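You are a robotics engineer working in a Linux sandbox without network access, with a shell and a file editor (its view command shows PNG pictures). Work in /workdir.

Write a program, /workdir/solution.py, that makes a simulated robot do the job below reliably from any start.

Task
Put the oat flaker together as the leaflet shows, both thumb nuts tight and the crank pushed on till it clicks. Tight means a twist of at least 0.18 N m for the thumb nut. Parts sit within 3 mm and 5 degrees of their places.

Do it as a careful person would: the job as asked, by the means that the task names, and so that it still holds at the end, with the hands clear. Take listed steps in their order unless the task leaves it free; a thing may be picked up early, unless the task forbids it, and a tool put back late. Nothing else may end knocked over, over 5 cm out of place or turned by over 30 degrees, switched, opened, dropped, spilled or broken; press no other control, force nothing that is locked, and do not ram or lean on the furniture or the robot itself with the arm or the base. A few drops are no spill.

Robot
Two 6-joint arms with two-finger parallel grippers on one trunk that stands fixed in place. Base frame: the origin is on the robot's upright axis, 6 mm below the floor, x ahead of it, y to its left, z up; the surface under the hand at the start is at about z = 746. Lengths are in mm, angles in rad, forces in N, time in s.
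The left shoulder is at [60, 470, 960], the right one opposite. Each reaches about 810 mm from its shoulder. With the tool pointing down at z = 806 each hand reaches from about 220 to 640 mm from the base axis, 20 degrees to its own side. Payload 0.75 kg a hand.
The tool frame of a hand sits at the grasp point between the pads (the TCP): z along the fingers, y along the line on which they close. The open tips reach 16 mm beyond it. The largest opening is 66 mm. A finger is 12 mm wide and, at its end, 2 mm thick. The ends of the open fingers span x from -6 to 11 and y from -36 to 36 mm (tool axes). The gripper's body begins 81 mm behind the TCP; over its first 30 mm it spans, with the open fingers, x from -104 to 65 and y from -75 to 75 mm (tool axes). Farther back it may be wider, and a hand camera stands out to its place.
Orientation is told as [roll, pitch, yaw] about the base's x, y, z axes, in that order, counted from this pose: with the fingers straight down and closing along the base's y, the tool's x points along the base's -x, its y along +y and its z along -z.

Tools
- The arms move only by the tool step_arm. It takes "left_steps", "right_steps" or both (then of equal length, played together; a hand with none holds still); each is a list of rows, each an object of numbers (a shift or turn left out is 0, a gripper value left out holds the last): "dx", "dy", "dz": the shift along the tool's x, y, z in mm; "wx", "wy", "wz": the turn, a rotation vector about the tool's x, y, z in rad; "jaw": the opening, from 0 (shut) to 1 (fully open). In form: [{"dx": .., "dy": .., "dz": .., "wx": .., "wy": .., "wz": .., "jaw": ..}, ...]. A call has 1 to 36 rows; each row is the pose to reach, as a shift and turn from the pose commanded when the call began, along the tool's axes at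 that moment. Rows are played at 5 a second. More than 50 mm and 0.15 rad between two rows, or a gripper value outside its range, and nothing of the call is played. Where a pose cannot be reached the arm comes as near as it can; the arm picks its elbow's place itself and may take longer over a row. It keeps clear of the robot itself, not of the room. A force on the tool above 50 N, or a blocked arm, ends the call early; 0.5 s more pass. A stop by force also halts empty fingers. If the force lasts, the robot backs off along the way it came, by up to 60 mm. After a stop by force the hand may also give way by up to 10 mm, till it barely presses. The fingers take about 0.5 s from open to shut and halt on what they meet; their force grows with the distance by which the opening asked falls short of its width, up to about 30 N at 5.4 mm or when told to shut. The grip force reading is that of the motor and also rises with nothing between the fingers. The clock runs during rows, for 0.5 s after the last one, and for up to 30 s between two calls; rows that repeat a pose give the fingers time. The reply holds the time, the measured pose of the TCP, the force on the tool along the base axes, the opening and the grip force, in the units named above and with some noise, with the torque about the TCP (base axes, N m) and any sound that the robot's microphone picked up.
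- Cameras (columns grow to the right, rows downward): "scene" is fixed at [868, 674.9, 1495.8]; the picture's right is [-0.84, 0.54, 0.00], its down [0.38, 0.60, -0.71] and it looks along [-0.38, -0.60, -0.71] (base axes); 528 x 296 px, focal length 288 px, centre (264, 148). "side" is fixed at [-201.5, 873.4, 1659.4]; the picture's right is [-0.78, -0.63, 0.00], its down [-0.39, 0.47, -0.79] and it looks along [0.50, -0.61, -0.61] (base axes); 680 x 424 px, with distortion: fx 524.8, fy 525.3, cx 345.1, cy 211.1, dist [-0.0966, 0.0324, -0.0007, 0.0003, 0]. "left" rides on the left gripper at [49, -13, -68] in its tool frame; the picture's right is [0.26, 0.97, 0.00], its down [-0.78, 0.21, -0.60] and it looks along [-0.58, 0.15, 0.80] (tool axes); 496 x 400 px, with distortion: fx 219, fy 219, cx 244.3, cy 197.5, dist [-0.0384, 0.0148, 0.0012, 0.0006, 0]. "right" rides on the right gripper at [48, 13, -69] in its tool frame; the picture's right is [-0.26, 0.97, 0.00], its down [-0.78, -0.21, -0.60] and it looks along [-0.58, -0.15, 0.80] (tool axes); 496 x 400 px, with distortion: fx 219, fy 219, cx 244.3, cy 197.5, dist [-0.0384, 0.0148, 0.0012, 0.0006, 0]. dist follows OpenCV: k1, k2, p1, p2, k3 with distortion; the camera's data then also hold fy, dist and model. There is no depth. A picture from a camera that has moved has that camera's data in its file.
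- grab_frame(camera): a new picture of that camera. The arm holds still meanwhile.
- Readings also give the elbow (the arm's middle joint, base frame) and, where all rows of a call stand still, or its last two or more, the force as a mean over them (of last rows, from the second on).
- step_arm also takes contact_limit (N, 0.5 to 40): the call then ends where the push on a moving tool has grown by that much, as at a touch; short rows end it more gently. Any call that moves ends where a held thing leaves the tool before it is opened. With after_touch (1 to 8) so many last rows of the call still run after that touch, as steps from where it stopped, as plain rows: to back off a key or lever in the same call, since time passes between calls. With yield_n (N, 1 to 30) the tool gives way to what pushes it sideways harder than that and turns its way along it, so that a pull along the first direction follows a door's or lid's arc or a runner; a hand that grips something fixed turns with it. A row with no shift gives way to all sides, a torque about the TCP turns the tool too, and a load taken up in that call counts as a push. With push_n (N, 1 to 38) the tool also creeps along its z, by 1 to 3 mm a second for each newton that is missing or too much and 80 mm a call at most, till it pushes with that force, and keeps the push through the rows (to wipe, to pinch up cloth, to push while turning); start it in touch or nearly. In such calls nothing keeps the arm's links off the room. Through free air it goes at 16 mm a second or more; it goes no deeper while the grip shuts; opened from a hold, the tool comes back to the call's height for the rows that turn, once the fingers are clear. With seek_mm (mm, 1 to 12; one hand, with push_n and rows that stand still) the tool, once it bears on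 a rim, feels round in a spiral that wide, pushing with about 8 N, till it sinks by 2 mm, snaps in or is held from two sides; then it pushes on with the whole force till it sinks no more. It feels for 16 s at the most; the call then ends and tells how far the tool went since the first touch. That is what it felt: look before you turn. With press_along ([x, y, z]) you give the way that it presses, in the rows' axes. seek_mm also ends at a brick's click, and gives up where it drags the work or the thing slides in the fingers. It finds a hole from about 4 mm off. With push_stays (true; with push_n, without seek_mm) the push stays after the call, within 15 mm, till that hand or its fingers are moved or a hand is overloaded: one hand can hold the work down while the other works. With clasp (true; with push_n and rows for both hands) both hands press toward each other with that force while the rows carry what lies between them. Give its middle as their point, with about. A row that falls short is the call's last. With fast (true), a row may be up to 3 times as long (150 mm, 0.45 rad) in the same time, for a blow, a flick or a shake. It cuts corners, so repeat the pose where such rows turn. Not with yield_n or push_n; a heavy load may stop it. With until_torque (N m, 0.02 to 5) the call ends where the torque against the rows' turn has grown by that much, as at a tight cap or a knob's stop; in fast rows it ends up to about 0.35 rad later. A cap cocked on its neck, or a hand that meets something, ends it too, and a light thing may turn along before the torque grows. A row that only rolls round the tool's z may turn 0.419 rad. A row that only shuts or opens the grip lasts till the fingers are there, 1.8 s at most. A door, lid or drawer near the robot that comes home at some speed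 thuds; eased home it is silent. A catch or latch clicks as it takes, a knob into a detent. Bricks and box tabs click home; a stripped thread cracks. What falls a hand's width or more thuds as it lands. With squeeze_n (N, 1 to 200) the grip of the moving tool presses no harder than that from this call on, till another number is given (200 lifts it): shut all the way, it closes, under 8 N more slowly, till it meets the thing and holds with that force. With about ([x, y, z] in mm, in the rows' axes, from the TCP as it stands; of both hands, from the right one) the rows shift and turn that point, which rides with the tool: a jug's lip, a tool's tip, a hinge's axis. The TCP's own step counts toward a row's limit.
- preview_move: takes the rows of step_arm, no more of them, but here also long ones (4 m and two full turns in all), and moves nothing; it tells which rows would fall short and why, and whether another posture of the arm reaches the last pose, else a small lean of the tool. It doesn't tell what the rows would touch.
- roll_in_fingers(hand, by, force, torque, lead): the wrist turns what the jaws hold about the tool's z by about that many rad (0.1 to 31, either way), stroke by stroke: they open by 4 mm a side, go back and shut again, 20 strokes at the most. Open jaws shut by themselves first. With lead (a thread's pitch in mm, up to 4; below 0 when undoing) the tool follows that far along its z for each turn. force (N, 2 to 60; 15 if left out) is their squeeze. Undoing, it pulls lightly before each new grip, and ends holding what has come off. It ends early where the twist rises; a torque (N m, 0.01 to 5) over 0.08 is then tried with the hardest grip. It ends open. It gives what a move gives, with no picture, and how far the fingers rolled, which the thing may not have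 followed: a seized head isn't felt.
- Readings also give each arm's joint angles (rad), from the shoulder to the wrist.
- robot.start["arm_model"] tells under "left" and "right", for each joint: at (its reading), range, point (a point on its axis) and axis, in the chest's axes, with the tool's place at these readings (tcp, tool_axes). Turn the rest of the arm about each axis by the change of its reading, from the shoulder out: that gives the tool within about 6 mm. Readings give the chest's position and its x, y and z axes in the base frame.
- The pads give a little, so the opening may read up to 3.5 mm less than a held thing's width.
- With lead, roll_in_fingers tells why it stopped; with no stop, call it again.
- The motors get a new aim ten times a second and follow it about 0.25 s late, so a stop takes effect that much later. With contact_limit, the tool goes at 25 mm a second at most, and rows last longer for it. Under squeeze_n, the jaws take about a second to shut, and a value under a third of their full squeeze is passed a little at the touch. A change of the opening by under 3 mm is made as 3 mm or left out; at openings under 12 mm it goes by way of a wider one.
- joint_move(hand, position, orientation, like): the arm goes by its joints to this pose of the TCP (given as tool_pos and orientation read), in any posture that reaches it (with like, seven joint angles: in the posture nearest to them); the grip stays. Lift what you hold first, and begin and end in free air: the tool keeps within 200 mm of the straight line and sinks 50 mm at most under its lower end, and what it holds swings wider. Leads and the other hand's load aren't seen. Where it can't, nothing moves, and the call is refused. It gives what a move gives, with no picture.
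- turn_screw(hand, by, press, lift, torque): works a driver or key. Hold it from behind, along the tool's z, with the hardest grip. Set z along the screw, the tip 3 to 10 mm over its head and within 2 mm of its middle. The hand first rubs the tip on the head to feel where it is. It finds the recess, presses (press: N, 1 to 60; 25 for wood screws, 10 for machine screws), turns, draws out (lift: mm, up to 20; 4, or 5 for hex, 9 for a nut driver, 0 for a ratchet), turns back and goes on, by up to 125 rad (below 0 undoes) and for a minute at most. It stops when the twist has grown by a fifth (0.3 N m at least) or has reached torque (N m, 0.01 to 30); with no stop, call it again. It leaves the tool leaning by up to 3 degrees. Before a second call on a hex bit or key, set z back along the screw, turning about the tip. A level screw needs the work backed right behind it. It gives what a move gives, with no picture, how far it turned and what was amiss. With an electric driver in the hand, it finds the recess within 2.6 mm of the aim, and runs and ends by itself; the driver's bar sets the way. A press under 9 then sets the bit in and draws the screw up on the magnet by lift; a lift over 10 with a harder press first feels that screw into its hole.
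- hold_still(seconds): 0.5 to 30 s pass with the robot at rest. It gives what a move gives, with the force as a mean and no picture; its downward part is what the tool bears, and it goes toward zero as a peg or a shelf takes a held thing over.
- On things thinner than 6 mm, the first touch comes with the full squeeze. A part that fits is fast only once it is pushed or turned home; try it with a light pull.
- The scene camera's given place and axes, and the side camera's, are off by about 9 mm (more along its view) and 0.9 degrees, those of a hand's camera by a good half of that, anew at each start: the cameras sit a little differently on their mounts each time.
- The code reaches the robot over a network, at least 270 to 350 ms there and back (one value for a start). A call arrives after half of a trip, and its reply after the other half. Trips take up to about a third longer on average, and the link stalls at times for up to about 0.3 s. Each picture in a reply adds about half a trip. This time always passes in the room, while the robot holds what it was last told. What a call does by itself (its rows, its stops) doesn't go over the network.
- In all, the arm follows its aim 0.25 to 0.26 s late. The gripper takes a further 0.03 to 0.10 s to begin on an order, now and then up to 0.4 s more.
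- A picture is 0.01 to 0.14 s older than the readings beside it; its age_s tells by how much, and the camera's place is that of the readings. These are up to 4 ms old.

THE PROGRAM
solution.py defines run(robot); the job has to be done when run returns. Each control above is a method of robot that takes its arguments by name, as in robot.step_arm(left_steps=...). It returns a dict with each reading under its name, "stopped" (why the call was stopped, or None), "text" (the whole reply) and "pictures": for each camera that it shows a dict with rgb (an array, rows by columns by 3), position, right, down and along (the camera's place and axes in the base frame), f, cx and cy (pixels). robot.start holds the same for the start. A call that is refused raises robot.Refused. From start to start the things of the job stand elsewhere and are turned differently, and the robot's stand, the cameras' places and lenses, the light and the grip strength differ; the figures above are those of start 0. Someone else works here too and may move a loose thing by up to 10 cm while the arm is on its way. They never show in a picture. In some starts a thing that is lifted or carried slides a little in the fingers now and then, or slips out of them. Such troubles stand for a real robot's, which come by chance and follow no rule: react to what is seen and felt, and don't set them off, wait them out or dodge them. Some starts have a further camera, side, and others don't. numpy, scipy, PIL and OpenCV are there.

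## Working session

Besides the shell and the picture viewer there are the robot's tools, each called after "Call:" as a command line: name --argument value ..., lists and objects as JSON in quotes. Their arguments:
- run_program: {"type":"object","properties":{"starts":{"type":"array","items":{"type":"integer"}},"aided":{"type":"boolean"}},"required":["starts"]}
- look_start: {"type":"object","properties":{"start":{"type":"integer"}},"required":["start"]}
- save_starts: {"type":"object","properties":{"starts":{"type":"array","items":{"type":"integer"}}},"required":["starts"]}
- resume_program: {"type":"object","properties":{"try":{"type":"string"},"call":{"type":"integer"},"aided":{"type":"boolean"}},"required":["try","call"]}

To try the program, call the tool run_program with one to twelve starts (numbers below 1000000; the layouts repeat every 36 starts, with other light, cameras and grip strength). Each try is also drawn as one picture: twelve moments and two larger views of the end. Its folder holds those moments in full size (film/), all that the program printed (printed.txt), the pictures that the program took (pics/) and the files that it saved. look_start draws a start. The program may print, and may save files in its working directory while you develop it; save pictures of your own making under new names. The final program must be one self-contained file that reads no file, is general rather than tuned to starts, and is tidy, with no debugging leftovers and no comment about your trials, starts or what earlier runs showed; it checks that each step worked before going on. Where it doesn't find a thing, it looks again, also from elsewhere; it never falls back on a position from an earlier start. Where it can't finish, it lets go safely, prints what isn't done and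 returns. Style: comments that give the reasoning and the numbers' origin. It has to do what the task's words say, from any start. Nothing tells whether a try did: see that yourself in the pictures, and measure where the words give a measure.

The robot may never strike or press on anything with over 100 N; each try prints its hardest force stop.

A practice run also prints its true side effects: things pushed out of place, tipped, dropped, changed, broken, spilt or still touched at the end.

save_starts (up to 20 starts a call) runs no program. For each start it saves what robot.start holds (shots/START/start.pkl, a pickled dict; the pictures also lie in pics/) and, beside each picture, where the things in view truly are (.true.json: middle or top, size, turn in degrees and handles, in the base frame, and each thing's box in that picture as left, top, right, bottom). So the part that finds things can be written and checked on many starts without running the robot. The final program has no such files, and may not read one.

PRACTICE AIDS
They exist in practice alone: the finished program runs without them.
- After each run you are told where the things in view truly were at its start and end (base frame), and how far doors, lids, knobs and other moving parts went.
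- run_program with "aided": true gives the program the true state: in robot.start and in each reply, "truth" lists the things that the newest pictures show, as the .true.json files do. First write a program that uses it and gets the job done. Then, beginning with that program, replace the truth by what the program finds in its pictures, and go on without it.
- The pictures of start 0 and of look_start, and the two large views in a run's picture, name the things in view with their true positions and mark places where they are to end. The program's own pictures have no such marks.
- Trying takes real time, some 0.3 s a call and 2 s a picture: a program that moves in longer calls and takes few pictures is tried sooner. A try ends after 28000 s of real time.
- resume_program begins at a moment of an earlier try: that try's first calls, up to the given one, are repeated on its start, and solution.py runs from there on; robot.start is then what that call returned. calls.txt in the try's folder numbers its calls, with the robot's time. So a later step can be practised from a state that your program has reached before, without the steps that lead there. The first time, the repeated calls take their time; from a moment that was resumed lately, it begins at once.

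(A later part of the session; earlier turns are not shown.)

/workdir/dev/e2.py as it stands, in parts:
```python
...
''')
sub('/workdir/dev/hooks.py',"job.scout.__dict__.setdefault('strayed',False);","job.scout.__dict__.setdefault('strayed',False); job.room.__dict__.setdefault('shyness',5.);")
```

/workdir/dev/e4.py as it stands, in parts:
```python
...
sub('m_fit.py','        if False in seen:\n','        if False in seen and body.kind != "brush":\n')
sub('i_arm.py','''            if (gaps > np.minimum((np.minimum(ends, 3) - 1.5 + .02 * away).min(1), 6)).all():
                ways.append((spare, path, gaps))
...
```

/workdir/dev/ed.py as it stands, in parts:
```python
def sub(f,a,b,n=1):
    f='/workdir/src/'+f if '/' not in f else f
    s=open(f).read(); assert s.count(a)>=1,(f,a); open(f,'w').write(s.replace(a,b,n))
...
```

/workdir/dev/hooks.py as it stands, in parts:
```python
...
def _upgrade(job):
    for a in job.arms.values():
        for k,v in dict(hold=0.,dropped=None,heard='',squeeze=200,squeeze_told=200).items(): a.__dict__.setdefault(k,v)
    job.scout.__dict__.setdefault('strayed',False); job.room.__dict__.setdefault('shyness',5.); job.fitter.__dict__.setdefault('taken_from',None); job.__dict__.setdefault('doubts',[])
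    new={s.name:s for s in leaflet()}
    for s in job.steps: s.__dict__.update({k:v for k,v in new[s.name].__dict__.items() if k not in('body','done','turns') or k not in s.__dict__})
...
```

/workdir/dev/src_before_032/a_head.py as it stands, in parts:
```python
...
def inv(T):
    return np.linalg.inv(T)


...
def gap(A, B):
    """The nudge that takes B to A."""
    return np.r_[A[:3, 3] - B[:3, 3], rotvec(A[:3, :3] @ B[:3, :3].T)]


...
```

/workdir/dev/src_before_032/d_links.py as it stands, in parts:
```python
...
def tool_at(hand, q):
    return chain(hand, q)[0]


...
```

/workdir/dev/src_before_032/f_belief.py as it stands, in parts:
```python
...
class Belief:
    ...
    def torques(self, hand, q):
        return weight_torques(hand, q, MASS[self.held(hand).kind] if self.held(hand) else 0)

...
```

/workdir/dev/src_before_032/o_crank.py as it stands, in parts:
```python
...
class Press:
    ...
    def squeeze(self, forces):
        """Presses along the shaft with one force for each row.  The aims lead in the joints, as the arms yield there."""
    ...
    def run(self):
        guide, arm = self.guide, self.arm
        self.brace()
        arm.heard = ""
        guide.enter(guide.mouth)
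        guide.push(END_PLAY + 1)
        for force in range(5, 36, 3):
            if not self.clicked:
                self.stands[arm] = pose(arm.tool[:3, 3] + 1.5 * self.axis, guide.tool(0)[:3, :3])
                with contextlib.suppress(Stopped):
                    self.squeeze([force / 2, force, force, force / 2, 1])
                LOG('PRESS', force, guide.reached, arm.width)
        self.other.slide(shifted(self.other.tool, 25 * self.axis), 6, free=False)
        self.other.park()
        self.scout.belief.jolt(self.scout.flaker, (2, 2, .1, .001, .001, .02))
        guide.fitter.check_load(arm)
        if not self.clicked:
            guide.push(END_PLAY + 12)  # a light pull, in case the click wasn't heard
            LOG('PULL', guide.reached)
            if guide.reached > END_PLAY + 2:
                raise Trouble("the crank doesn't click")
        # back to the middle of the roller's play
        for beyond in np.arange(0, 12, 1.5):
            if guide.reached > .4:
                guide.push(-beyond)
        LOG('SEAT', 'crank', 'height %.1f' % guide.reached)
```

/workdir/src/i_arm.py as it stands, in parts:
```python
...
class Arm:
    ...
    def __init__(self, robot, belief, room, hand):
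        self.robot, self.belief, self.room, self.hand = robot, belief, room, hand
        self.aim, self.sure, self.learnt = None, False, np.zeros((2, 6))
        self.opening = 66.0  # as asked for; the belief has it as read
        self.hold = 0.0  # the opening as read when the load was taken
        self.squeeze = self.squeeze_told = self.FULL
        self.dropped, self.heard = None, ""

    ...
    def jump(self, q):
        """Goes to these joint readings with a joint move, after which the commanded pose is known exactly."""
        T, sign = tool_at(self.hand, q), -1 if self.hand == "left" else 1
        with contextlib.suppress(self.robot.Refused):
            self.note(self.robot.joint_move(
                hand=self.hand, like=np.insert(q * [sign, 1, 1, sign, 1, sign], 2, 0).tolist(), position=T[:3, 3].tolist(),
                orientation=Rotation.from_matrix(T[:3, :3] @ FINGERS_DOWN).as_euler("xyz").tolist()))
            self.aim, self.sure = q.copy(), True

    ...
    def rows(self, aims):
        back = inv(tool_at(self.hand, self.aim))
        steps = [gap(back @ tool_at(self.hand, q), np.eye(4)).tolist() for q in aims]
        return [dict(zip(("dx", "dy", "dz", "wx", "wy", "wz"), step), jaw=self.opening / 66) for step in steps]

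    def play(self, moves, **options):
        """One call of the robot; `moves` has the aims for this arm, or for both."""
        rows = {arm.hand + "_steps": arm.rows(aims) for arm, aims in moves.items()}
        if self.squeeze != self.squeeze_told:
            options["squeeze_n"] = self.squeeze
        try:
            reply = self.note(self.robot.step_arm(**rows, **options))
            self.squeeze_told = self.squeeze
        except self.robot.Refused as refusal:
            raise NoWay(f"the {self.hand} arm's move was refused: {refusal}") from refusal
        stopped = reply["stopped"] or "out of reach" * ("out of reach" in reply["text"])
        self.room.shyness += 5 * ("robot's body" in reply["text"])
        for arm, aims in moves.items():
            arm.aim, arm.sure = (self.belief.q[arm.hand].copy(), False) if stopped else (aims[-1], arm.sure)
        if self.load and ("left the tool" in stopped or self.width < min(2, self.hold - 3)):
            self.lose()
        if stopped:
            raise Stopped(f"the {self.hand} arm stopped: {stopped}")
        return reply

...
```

```bash
cd /workdir; awk '/CHECKPOINT attempt crank/{c++} c==2' runs/031_start21/log.txt | grep -E "BRACE|ENTRY|PRESS|TEXT|SEAT|VERIFY|PULL" | cut -c1-130 | head -20; for r in 031_start25 031_start20 030_start7; do echo $r; sed -n '/CHECKPOINT attempt crank/,/CHECKPOINT attempt brush/p' runs/$r/log.txt | grep -E "BRACE|ENTRY|PRESS|TEXT|SEAT|VERIFY|PULL" | cut -c12-110 | tr '\n' ';'; echo; done; sed -n 755,758p runs/031_start21/calls.txt | cut -c1-900; cat /tmp/a.txt
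```

```text
 792 2092.1 BRACE [ 1.55  2.72 -0.36] [ 0.1  -0.96 -0.26]
 799 2102.9 ENTRY crank 0 depth 3.9/3.9/10.9 of 10.0
 801 2106.5 PRESS 5 1.65 19.80
 802 2108.3 PRESS 8 1.56 19.80
 803 2110.2 PRESS 11 1.28 19.80
 804 2112.2 PRESS 14 1.46 19.80
 805 2113.9 TEXT step_arm stopped in row 5 (right hand): the arm was blocked; the commanded pose is now the measured one
 805 2113.9 PRESS 17 1.35 19.80
 806 2115.5 TEXT step_arm heard: snap | stopped in row 4 (left hand): the arm was blocked (hand on something outside); the command
 806 2115.5 PRESS 20 0.91 19.80
 810 2124.2 SEAT crank height 0.3
 813 2129.8 VERIFY crank True up 0.5 aside 1.7 angle 0.2
 880 2262.4 ENTRY brush 0 depth -0.7/4.9/10.0 of 10.0
 882 2268.6 SEAT brush height 2.4
 885 2274.0 VERIFY brush True up -2.1 aside 0.2 angle 0.3
031_start25
 BRACE [ 2.4   2.5  -1.07] [-0.   -0.97 -0.26]; ENTRY crank 0 depth 4.3/4.3/9.0 of 10.0; PRESS 5 0.97 20.80; PRESS 8 0.76 20.80; TEXT step_arm heard: snap; PRESS 11 -0.22 20.80; SEAT crank height 1.9; VERIFY crank True up 1.0 aside 2.1 angle 0.6;
031_start20
 BRACE [ 0.01  3.02 -1.26] [ 0.26 -0.93 -0.26]; ENTRY crank 0 depth 4.3/4.3/11.1 of 10.0; PRESS 5 1.43 20.60; PRESS 8 1.42 20.60; PRESS 11 1.42 20.60; TEXT step_arm heard: snap; PRESS 14 0.14 20.60; SEAT crank height -0.1; VERIFY crank True up 0.6 aside 1.8 angle 0.7;
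030_start7
 BRACE [ 0.95  0.77 -1.58] [ 0.06 -0.99 -0.09]; ENTRY crank 0 depth 0.3/4.4/10.7 of 10.0; PRESS 5 3.27 20.80; PRESS 8 3.17 20.80; PRESS 11 3.18 20.80; TEXT step_arm heard: snap; PRESS 14 1.93 20.80; PULL True 2.08; SEAT crank height 0.4; VERIFY crank True up 1.0 aside 2.0 angle 1.6;
755 2012.8 s step_arm
756 2014.7 s step_arm
757 2016.3 s step_arm
758 2017.9 s step_arm
```

```bash
cd /workdir; cat /tmp/a.txt; for f in runs/0[12]*/log.txt runs/031_start{2,32,8,10,21,6}/log.txt; do awk -v r=$(basename $(dirname $f)) '/TEXT.*now the measured one/{match($0,/\((left|right) hand\)/); h=substr($0,RSTART+1,RLENGTH-7); why=substr($0,RSTART+RLENGTH+2,24); n=2; next} n>0&&$3=="move"&&$4==h{ s=$0; sub(/.*move /,"",s); sub(/\] \[[^]]*\] w.*/,"]",s); gsub(/ +/," ",s); if(n==2) printf "\n%s %s: ",r,why; printf "%s | ",s; n--}' $f; done | cut -c1-200 | awk 'c[$1]++<2' | tail -22
```

```text
28 ok calls 587 sim 1736 cpu 48 legs 26 [] NOT DONE  crank /tmp/dry6110

029_start7 the arm was blocked; the: right v6 to [448.8 -53.8 921.8] err [ -4.3 -1.1 -45.1] | 
031_start2 the held thing left the : right v6 to [ 240.2 -520.7 849.1] err [-0.8 -0.6 0.3] | right v42 to [ 290.7 -492.7 955.7] err [ 0.2 -1.1 1.1] | 
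031_start32 the held thing left the : left v6 to [526.3 107.8 947.6] err [ 1.2 -0.2 13.9] | left v42 to [491.3 129.7 982.1] err [ 1.1 -0.5 13.7] | 
031_start21 the arm was blocked (han: right v2 to [550.9 -72.9 853.8] err [-0.8 4.7 2.3] | right v4 to [556. -87.4 868.4] err [ 2.9 5.6 14.6] | 
031_start21 the arm was blocked (han: left v6 to [539.8 113.5 867.7] err [ 4.2 0.5 14.6] | left v42 to [ 339.1 379.7 1075.1] err [-0.9 3.7 5.1] | 
```

```bash
cd /workdir/dev; cat > e5.py <<'E'
from ed import *
sub('i_arm.py',"""        self.aim, self.sure, self.learnt = None, False, np.zeros((2, 6))
""","""        self.aim, self.sure, self.learnt = None, False, np.zeros((2, 6))
        self.prop = np.zeros(6)  # what the robot adds to the command after a stop, so that the arm sags no further
""")
sub('i_arm.py',"self.aim, self.sure = q.copy(), True","self.aim, self.sure, self.prop = q.copy(), True, np.zeros(6)")
sub('i_arm.py',"""        back = inv(tool_at(self.hand, self.aim))
        steps = [gap(back @ tool_at(self.hand, q), np.eye(4))""","""        back = inv(tool_at(self.hand, self.aim - self.prop))
        steps = [gap(back @ tool_at(self.hand, q - self.prop), np.eye(4))""")
sub('i_arm.py',"""            arm.aim, arm.sure = (self.belief.q[arm.hand].copy(), False) if stopped else (aims[-1], arm.sure)
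""","""            arm.aim, q = aims[-1], self.belief.q[arm.hand]
            if stopped:
                arm.aim, arm.sure = q - self.SAG * self.belief.torques(arm.hand, q), False
            if reply["stopped"]:
                arm.prop = arm.aim - q
""")
sub('o_crank.py',"for force in range(5, 36, 3):","# in short pulses, as an arm that stays far behind its aim for 0.6 s counts as blocked\n        for force in (8, 11, 14, 17, 20, 23, 26, 29, 32, 32):")
sub('o_crank.py',"self.squeeze([force / 2, force, force, force / 2, 1])","self.squeeze([5, force, force, 4, 1])")
sub('/workdir/dev/hooks.py',"squeeze=200,","prop=np.zeros(6),squeeze=200,")
E
python e5.py; cd ..; for r in 8 10; do sed -n '/CHECKPOINT attempt short roller/,/CHECKPOINT attempt left clamp/p' runs/031_start$r/log.txt | grep -E "TAKE|ENTRY|TEXT|SEAT|VERIFY|TROUBLE|NOLINE|JAM" | cut -c1-5,12-110; done; for r in 2 20 21 22 25 32; do grep -E "ENTRY .* roller" runs/031_start$r/log.txt | awk '{printf "%s%s:%s ",$4,$6,$8}'; echo; done
```

```text
 218  TAKE short roller right cost 0.5 tilt 7 w 32.0 spot None
 240  ENTRY short roller 0 depth 5.8/5.8/10.1 of 9.4
 241  SEAT short roller height -0.8
 244  VERIFY short roller True up -0.4 aside 0.4 angle 0.4
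 244  TAKE long roller right cost 0.5 tilt 0 w 32.0 spot None
 268  ENTRY long roller 0 depth -4.8/-4.7/-4.6 of 9.4
 279  ENTRY long roller 1 depth -4.6/-4.0/-4.0 of 9.4
 289  ENTRY long roller 2 depth -1.4/-1.4/-0.9 of 9.4
 294     NOLINE [ 1.03  1.15  0.47 -0.77  1.24 -0.48] [1.05  nan  nan  nan  nan  nan] [ 1.74  1.29 -0.  
 294  TROUBLE the right arm can't go straight there
 304  TAKE long roller right cost 0.5 tilt 1 w 32.0 spot None
 324  ENTRY long roller 0 depth 7.1/7.1/8.7 of 9.4
 325  SEAT long roller height 0.6
 328  VERIFY long roller True up -0.4 aside 1.1 angle 0.3
 215  TAKE short roller right cost 0.3 tilt 12 w 31.5 spot None
 233  ENTRY short roller 0 depth 4.3/4.3/8.3 of 9.3
 234  SEAT short roller height 1.0
 237  VERIFY short roller True up -0.1 aside 1.7 angle 1.0
 237  TAKE long roller right cost 0.5 tilt 1 w 31.5 spot None
 259  ENTRY long roller 0 depth -5.3/-4.6/-3.8 of 9.3
 267  ENTRY long roller 1 depth 10.1/10.1/9.0 of 9.3
 268  SEAT long roller height 0.3
 271  VERIFY long roller True up 0.7 aside 0.9 angle 1.8
short0:4.4/4.4/9.1 long0:5.1/5.1/9.2 
short0:6.7/6.7/5.5 long0:8.9/8.9/8.0 
short0:5.5/5.5/7.6 long0:8.9/8.9/9.4 
short0:5.8/5.8/8.3 long0:4.3/4.3/8.7 
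short0:7.5/7.5/9.7 long0:5.9/5.9/8.5 
short0:6.6/6.6/9.2 long0:-7.0/7.5/10.8 
```

```bash
cd /workdir && ls && ls src dev && wc -l src/*.py && cat dev/mk.sh && cat dev/hooks.py
```

```text
__pycache__
dev
pics
runs
shots
solution.py
src
start0
dev:
G.json
bases.py
bases.txt
bundle.py
cal.pkl
cmp.py
core.py
data.py
dry.py
e1.py
e2.py
e28.py
e29.py
e3.py
e4.py
e5.py
ed.py
ex1.py
ex2.py
ex3.py
ex4.py
ex5.py
fake.py
fitparts.py
geo.py
hooks.py
lg.sh
lib0.py
lib1.py
m.png
m1.png
m2.png
m_scene.png
m_side.png
mk.sh
models0.py
models1.py
mont.py
moved.py
nut.py
old_g_search.py
old_j_scout.py
one.py
prep_011_start1.pkl
prep_011_start10.pkl
prep_011_start14.pkl
prep_011_start2.pkl
prep_011_start3.pkl
prep_011_start4.pkl
prep_011_start5.pkl
prep_011_start7.pkl
prep_011_start8.pkl
prep_011_start9.pkl
probe_rows.pkl
scales.json
sh.py
src_before_028
src_before_032
synth.py
t1.py
t10.py
t11.py
t12.py
t13.py
t14.py
t15.py
t16.py
t17.py
t18.py
t19.py
t2.py
t20.py
t21.py
t22.py
t23.py
t24.py
t25.py
t26.py
t27.py
t3.py
t30.py
t31.py
t32.py
t33.py
t34.py
t35.py
t4.py
t5.py
t6.py
t7.py
t8.py
t9.py
tr.sh
truth.py
v.py
x1.py
x2.py
x3.py
x4.py
x5.py
x6.py
x7.py

src:
a_head.py
b_shape.py
c_picture.py
d_links.py
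e_parts.py
f_belief.py
g_search.py
h_room.py
i_arm.py
j_scout.py
k_plan.py
l_steps.py
m_fit.py
n_nut.py
o_crank.py
z_run.py
   107 src/a_head.py
   145 src/b_shape.py
   228 src/c_picture.py
    75 src/d_links.py
   163 src/e_parts.py
   184 src/f_belief.py
   169 src/g_search.py
   113 src/h_room.py
   274 src/i_arm.py
   298 src/j_scout.py
   194 src/k_plan.py
    63 src/l_steps.py
   230 src/m_fit.py
   118 src/n_nut.py
    85 src/o_crank.py
   121 src/z_run.py
  2567 total
#!/bin/bash
# usage: mk.sh [extra.py ...]  -> solution.py with dev hooks
cd /workdir; cat src/*.py dev/hooks.py "$@" > solution.py; python -m py_compile solution.py
# ======== development hooks (not part of the final program)
import pickle as _pk, time as _tm, traceback as _tb, sys as _sys, io as _io, os as _os
np.set_printoptions(precision=2,suppress=True,linewidth=200)
_NS=globals(); _S=dict(n=0,pics=0,t=0,job=None,log=None,shots=[],cpu=_tm.process_time())
def LOG(*a):
    if _S['log'] is None: _S['log']=open('log.txt','w')
    _S['log'].write('%4d %6.1f '%(_S['n'],_S['t'])+' '.join(('%.2f'%x if isinstance(x,float) else str(x)) for x in a)+'\n'); _S['log'].flush()
class _P(_pk.Pickler):
    def persistent_id(s,o):
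        if isinstance(o,type) and _NS.get(o.__name__) is o: return ('c',o.__name__)
        if isinstance(o,Shape):
            for k,v in SHAPES.items():
                if v is o: return ('s',k)
        if isinstance(o,_Spy) or type(o).__name__ in('Robot','Fake'): return ('r',0)
class _U(_pk.Unpickler):
    def persistent_load(s,p): return _NS[p[1]] if p[0]=='c' else SHAPES[p[1]] if p[0]=='s' else _S.get('robot')
def _dumps(o): f=_io.BytesIO(); _P(f).dump(o); return f.getvalue()
def _loads(b): return _U(_io.BytesIO(b)).load()
class _Spy:
    def __init__(s,r): s._r=r; s.start=r.start; s.Refused=r.Refused
    def __getattr__(s,name):
        def call(**k):
            try: r=getattr(s._r,name)(**k)
            except s.Refused as e: LOG('REFUSED',name,e); raise
            finally: _S['n']+=1
            _S['t']=r.get('time_s',_S['t']); _S['last']=r if name!='grab_frame' else _S.get('last')
            if name=='grab_frame': _S['raw']=r['pictures'][k['camera']]; _S['truth']=r.get('truth')
            odd=[l for l in r.get('text','').split('\n') if l and not l.startswith(('time_s','left_','right_','chest','stops so far','left joints allow','right joints allow'))]
            if odd and name!='grab_frame': LOG('TEXT',name,' | '.join(odd))
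            return r
        return call
def _wrap(cls,name,before=None,after=None):
    f=getattr(cls,name)
    def g(*a,**k):
        if before: before(*a,**k)
        r=f(*a,**k)
        if after: after(r,*a,**k)
        return r
    setattr(cls,name,g)
def _looked(pic,arm):
    pic.n=_S['pics']; _S['pics']+=1; LOG('PIC',pic.n,arm.hand)
    for t in _S.get('truth') or []:
        if _S.get('kind') and t['name'].endswith(_S['kind']): LOG('  TRUTH',t['name'],t['centre'],'yaw',t.get('yaw'),'tilt',t.get('tilt'),t.get('foot_top_z'))
    _os.makedirs('shots',exist_ok=True); _pk.dump(dict(raw=_S['raw'],hand=arm.hand,job=_dumps(_S['job']),n=_S['n']),open('shots/%03d.pkl'%pic.n,'wb'))
_wrap(Arm,'look',after=_looked)
def _matched(m,B,h,pic,body,*a,**k):
    if m.share>0 and (body.hand or m.seen>.3):
        C=B.camera(h); d=gap(C@m.T,B.where(body))
        LOG('  match',body.kind+('*' if body.hand else ''),'share %.2f len %d seen %.2f sur %.1f'%(m.share,m.length,m.seen,m.surprise),d[:3],d[3:]/DEG)
_wrap(Belief,'match',after=_matched)
_wrap(Sighting,'__init__',after=lambda r,s,kind,T,spread,views,*a: len(views)>1 and s.merit>.4 and LOG('  sighting',kind,'%.2f w%.1f p%.2f'%(s.merit,s.weight,s.paint),np.round(s.T[:3,3])))
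_wrap(Scout,'forget',before=lambda s,b: LOG('FORGET',b.kind))
_wrap(Fitter,'take',before=lambda s,l: LOG('TAKE',l.body.kind,l.hand,'cost %.1f tilt %.0f w %.1f'%(l.cost,math.acos(-l.tool[2,2])/DEG,l.width),'spot',None if l.spot is None else np.round(l.spot[:3,3])))
_wrap(Fitter,'check_load',after=lambda r,s,arm,*o: LOG('  load',gap(arm.load.T,np.eye(4))[:3],'doubt',s.belief.doubt(arm.load)*[1,1,1,57,57,57]))
_wrap(Arm,'grip',after=lambda r,arm,*a,**k: LOG('  grip',arm.hand,'%.1f -> %.1f'%(arm.opening,arm.width)))
_wrap(Job,'attempt',before=lambda job,step: _check('attempt '+step.name))
_wrap(Job,'attempt',before=lambda job,step: _S.update(kind=step.kind))
def _followed(r,arm,path,speed,*a,**k):
    d=gap(arm.tool,tool_at(arm.hand,path[-1])); LOG('  move',arm.hand,'v%d'%np.max(speed),'to',np.round(arm.tool[:3,3],1),'err',np.round(d[:3],1),np.round(d[3:]/DEG,1),'w %.1f'%arm.width,'F',_S['last'][arm.hand+'_ft_force'])
    if arm.sure: open('joints.txt','a').write(repr((arm.hand,arm.aim.tolist(),arm.belief.q[arm.hand].tolist(),list(_S['last'][arm.hand+'_ft_force'])+list(_S['last'][arm.hand+'_moment']),arm.load and arm.load.kind))+'\n')
_wrap(Arm,'follow',after=_followed)
def _report(job):
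    B=job.belief; LOG('size',B.size)
    for h in HANDS: LOG(h,'zero',B['zero',h]*1e3,'give',B['give',h]*1e3,'seat',B['seat',h]*[1,1,1,1e3,1e3,1e3],'learnt',np.round(job.arms[h].learnt.ravel()*1e3))
    for b in B.bodies: T=B.where(b); LOG('BODY',b.kind,np.round(carry(T,b.shape.middle*B.size),1),'yaw %.0f tilt %.1f'%(yaw_of(T)/DEG,math.acos(min(1,T[2,2]))/DEG),'fitted' if b.fitted else '')
def _check(name): _os.makedirs('cp',exist_ok=True); _pk.dump(dict(job=_dumps(_S['job']),n=_S['n']),open('cp/%04d.pkl'%_S['n'],'wb')); LOG('CHECKPOINT',name,'cpu %.0f'%(_tm.process_time()-_S['cpu']))
_wrap(Job,'__init__',before=lambda job,robot: _S.update(job=job))
_wrap(Job,'prepare',after=lambda r,job: (_report(job),_check('prepared')))
def _upgrade(job):
    for a in job.arms.values():
        for k,v in dict(hold=0.,dropped=None,heard='',prop=np.zeros(6),squeeze=200,squeeze_told=200).items(): a.__dict__.setdefault(k,v)
    job.scout.__dict__.setdefault('strayed',False); job.room.__dict__.setdefault('shyness',5.); job.fitter.__dict__.setdefault('taken_from',None); job.__dict__.setdefault('doubts',[])
    new={s.name:s for s in leaflet()}
    for s in job.steps: s.__dict__.update({k:v for k,v in new[s.name].__dict__.items() if k not in('body','done','turns') or k not in s.__dict__})
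_wrap(Scout,'track_flaker',after=lambda r,s,*a: r and LOG('SLID',s.base.T[:3,3],yaw_of(s.base.T)/DEG))
_wrap(Scout,'find_flaker',before=lambda s,*a: LOG('STRAYED'))
def _guard(cls,name):
    f=getattr(cls,name)
    def g(*a,**k):
        try: return f(*a,**k)
        except Trouble: raise
        except Exception as e: LOG('BUG Error',_tb.format_exc()[-900:]); raise Trouble('bug')
    setattr(cls,name,g)
_guard(Job,'attempt'); _guard(Fitter,'clear')
_run=run
def run(robot):
    _S['robot']=spy=_Spy(robot)
    try:
        if 'RESUME' in _NS:
            cp=_pk.load(open(RESUME,'rb')); _S['n']=cp['n']; _S['job']=job=_loads(cp['job']); _S['last']=robot.start; _upgrade(job); job.arms['left'].note(robot.start); resumed(job)
        else: _run(spy)
    except Exception: LOG(_tb.format_exc()); print(_tb.format_exc()[-700:])
    finally:
        if _S['job']: _report(_S['job']); _check('end')
def _nearest(arm,q):
    R=arm.room; B=arm.belief; T=tool_at(arm.hand,q)[None]; o=max(arm.width,arm.opening); out=[]
    for b,th in zip([b.kind for b in B.bodies if not b.hand]+['furniture','deck'],R.things()):
        out.append((R.beside(T,o,[th],30)[0],'hand-'+b))
        if arm.load: out.append((apart(arm.load.shape,T@arm.load.T,B.size,*th,30)[0],'load-'+b))
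    return '%.1f %s (all %.1f) at %s'%(*min(out),arm.gaps([q])[0],np.round(T[0,:3,3]))
_route=Arm.route
def _route2(arm,T):
    seen=[]; g=arm.gaps
    def gaps(path,cap=20): r=g(path,cap); seen.append((path,r)); return r
    arm.gaps=gaps
    try: return _route(arm,T)
    except NoWay:
        del arm.gaps
        for path,r in seen: LOG('   NOROUTE',len(path),_nearest(arm,path[int(np.argmin(r))]) if np.isfinite(path).all() else 'nan')
        LOG('   NOROUTE q',arm.joints,joints_for(arm.hand,T)); raise
    finally: arm.__dict__.pop('gaps',None)
Arm.route=_route2
_slide=Arm.slide
def _slide2(arm,T,*a,**k):
    try: return _slide(arm,T,*a,**k)
    except NoWay: LOG('   NOLINE',arm.joints,joints_for(arm.hand,T),gap(T,arm.tool)); raise
Arm.slide=_slide2
```

```bash
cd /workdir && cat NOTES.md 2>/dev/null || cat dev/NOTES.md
```

```text
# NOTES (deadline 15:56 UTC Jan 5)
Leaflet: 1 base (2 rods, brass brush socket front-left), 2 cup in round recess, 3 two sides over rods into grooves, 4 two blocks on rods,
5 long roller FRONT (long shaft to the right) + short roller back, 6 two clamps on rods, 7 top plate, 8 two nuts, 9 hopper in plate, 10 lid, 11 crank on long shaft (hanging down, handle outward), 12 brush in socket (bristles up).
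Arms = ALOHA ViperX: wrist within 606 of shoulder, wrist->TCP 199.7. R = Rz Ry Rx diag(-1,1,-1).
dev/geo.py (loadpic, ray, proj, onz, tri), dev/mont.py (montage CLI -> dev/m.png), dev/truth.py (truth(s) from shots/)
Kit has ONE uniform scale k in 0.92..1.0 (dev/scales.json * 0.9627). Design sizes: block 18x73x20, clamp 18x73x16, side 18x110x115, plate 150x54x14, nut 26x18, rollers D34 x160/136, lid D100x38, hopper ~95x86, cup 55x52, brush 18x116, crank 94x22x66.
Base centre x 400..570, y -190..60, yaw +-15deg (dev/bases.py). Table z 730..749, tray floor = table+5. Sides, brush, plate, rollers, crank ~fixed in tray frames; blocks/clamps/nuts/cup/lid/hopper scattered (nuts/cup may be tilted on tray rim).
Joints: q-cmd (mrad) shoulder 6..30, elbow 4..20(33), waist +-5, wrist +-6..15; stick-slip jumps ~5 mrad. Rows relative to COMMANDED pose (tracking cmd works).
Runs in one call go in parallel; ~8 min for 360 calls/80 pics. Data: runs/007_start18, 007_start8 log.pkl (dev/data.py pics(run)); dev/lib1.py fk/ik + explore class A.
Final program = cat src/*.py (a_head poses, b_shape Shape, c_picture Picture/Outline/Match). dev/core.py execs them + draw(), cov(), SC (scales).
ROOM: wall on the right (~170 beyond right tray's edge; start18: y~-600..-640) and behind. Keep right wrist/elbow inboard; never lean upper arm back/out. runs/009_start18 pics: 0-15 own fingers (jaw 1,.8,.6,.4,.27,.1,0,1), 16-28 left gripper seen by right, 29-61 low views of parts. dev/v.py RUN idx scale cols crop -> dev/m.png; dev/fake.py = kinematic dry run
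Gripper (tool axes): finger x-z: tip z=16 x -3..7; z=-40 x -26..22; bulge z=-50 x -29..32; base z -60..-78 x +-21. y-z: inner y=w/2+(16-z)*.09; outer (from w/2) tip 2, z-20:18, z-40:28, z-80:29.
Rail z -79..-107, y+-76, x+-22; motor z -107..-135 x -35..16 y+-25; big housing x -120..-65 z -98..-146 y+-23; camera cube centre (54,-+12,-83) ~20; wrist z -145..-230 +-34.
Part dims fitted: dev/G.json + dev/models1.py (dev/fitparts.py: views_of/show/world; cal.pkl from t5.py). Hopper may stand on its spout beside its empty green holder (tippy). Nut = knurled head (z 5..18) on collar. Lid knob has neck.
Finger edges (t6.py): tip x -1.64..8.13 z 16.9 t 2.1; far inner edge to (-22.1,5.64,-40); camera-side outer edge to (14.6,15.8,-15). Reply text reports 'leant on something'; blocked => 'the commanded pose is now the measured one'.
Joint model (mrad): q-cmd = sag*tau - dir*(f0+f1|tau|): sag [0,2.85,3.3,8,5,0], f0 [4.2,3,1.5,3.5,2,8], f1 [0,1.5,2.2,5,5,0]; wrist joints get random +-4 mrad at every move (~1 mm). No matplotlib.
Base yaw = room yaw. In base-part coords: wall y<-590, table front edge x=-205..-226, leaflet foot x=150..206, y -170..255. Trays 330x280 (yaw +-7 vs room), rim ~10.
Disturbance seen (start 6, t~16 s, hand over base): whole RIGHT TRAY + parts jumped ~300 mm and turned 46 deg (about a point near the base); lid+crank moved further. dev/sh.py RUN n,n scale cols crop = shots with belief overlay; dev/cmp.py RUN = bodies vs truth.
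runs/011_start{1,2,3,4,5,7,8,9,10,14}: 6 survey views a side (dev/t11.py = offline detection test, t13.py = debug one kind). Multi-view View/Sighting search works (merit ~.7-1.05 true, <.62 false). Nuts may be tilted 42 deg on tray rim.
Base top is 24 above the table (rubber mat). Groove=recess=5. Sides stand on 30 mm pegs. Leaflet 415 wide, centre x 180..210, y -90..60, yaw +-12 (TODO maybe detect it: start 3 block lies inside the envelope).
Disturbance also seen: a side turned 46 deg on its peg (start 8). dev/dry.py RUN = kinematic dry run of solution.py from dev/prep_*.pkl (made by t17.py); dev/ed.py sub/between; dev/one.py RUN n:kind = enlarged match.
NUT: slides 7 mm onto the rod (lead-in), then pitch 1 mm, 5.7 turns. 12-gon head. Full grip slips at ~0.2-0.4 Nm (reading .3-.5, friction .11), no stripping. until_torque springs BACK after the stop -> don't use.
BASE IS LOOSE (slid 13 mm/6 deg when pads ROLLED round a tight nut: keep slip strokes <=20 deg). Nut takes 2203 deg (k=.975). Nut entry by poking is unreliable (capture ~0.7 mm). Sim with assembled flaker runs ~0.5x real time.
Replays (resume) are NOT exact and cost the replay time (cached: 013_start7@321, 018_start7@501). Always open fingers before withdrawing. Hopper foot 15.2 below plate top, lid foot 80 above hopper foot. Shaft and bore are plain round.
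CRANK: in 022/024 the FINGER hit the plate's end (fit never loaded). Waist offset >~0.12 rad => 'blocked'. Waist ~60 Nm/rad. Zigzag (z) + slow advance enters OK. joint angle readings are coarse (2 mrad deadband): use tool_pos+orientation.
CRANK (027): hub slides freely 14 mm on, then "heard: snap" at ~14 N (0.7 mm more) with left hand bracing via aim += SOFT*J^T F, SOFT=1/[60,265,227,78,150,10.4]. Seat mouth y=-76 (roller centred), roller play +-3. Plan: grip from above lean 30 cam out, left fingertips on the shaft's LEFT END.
```

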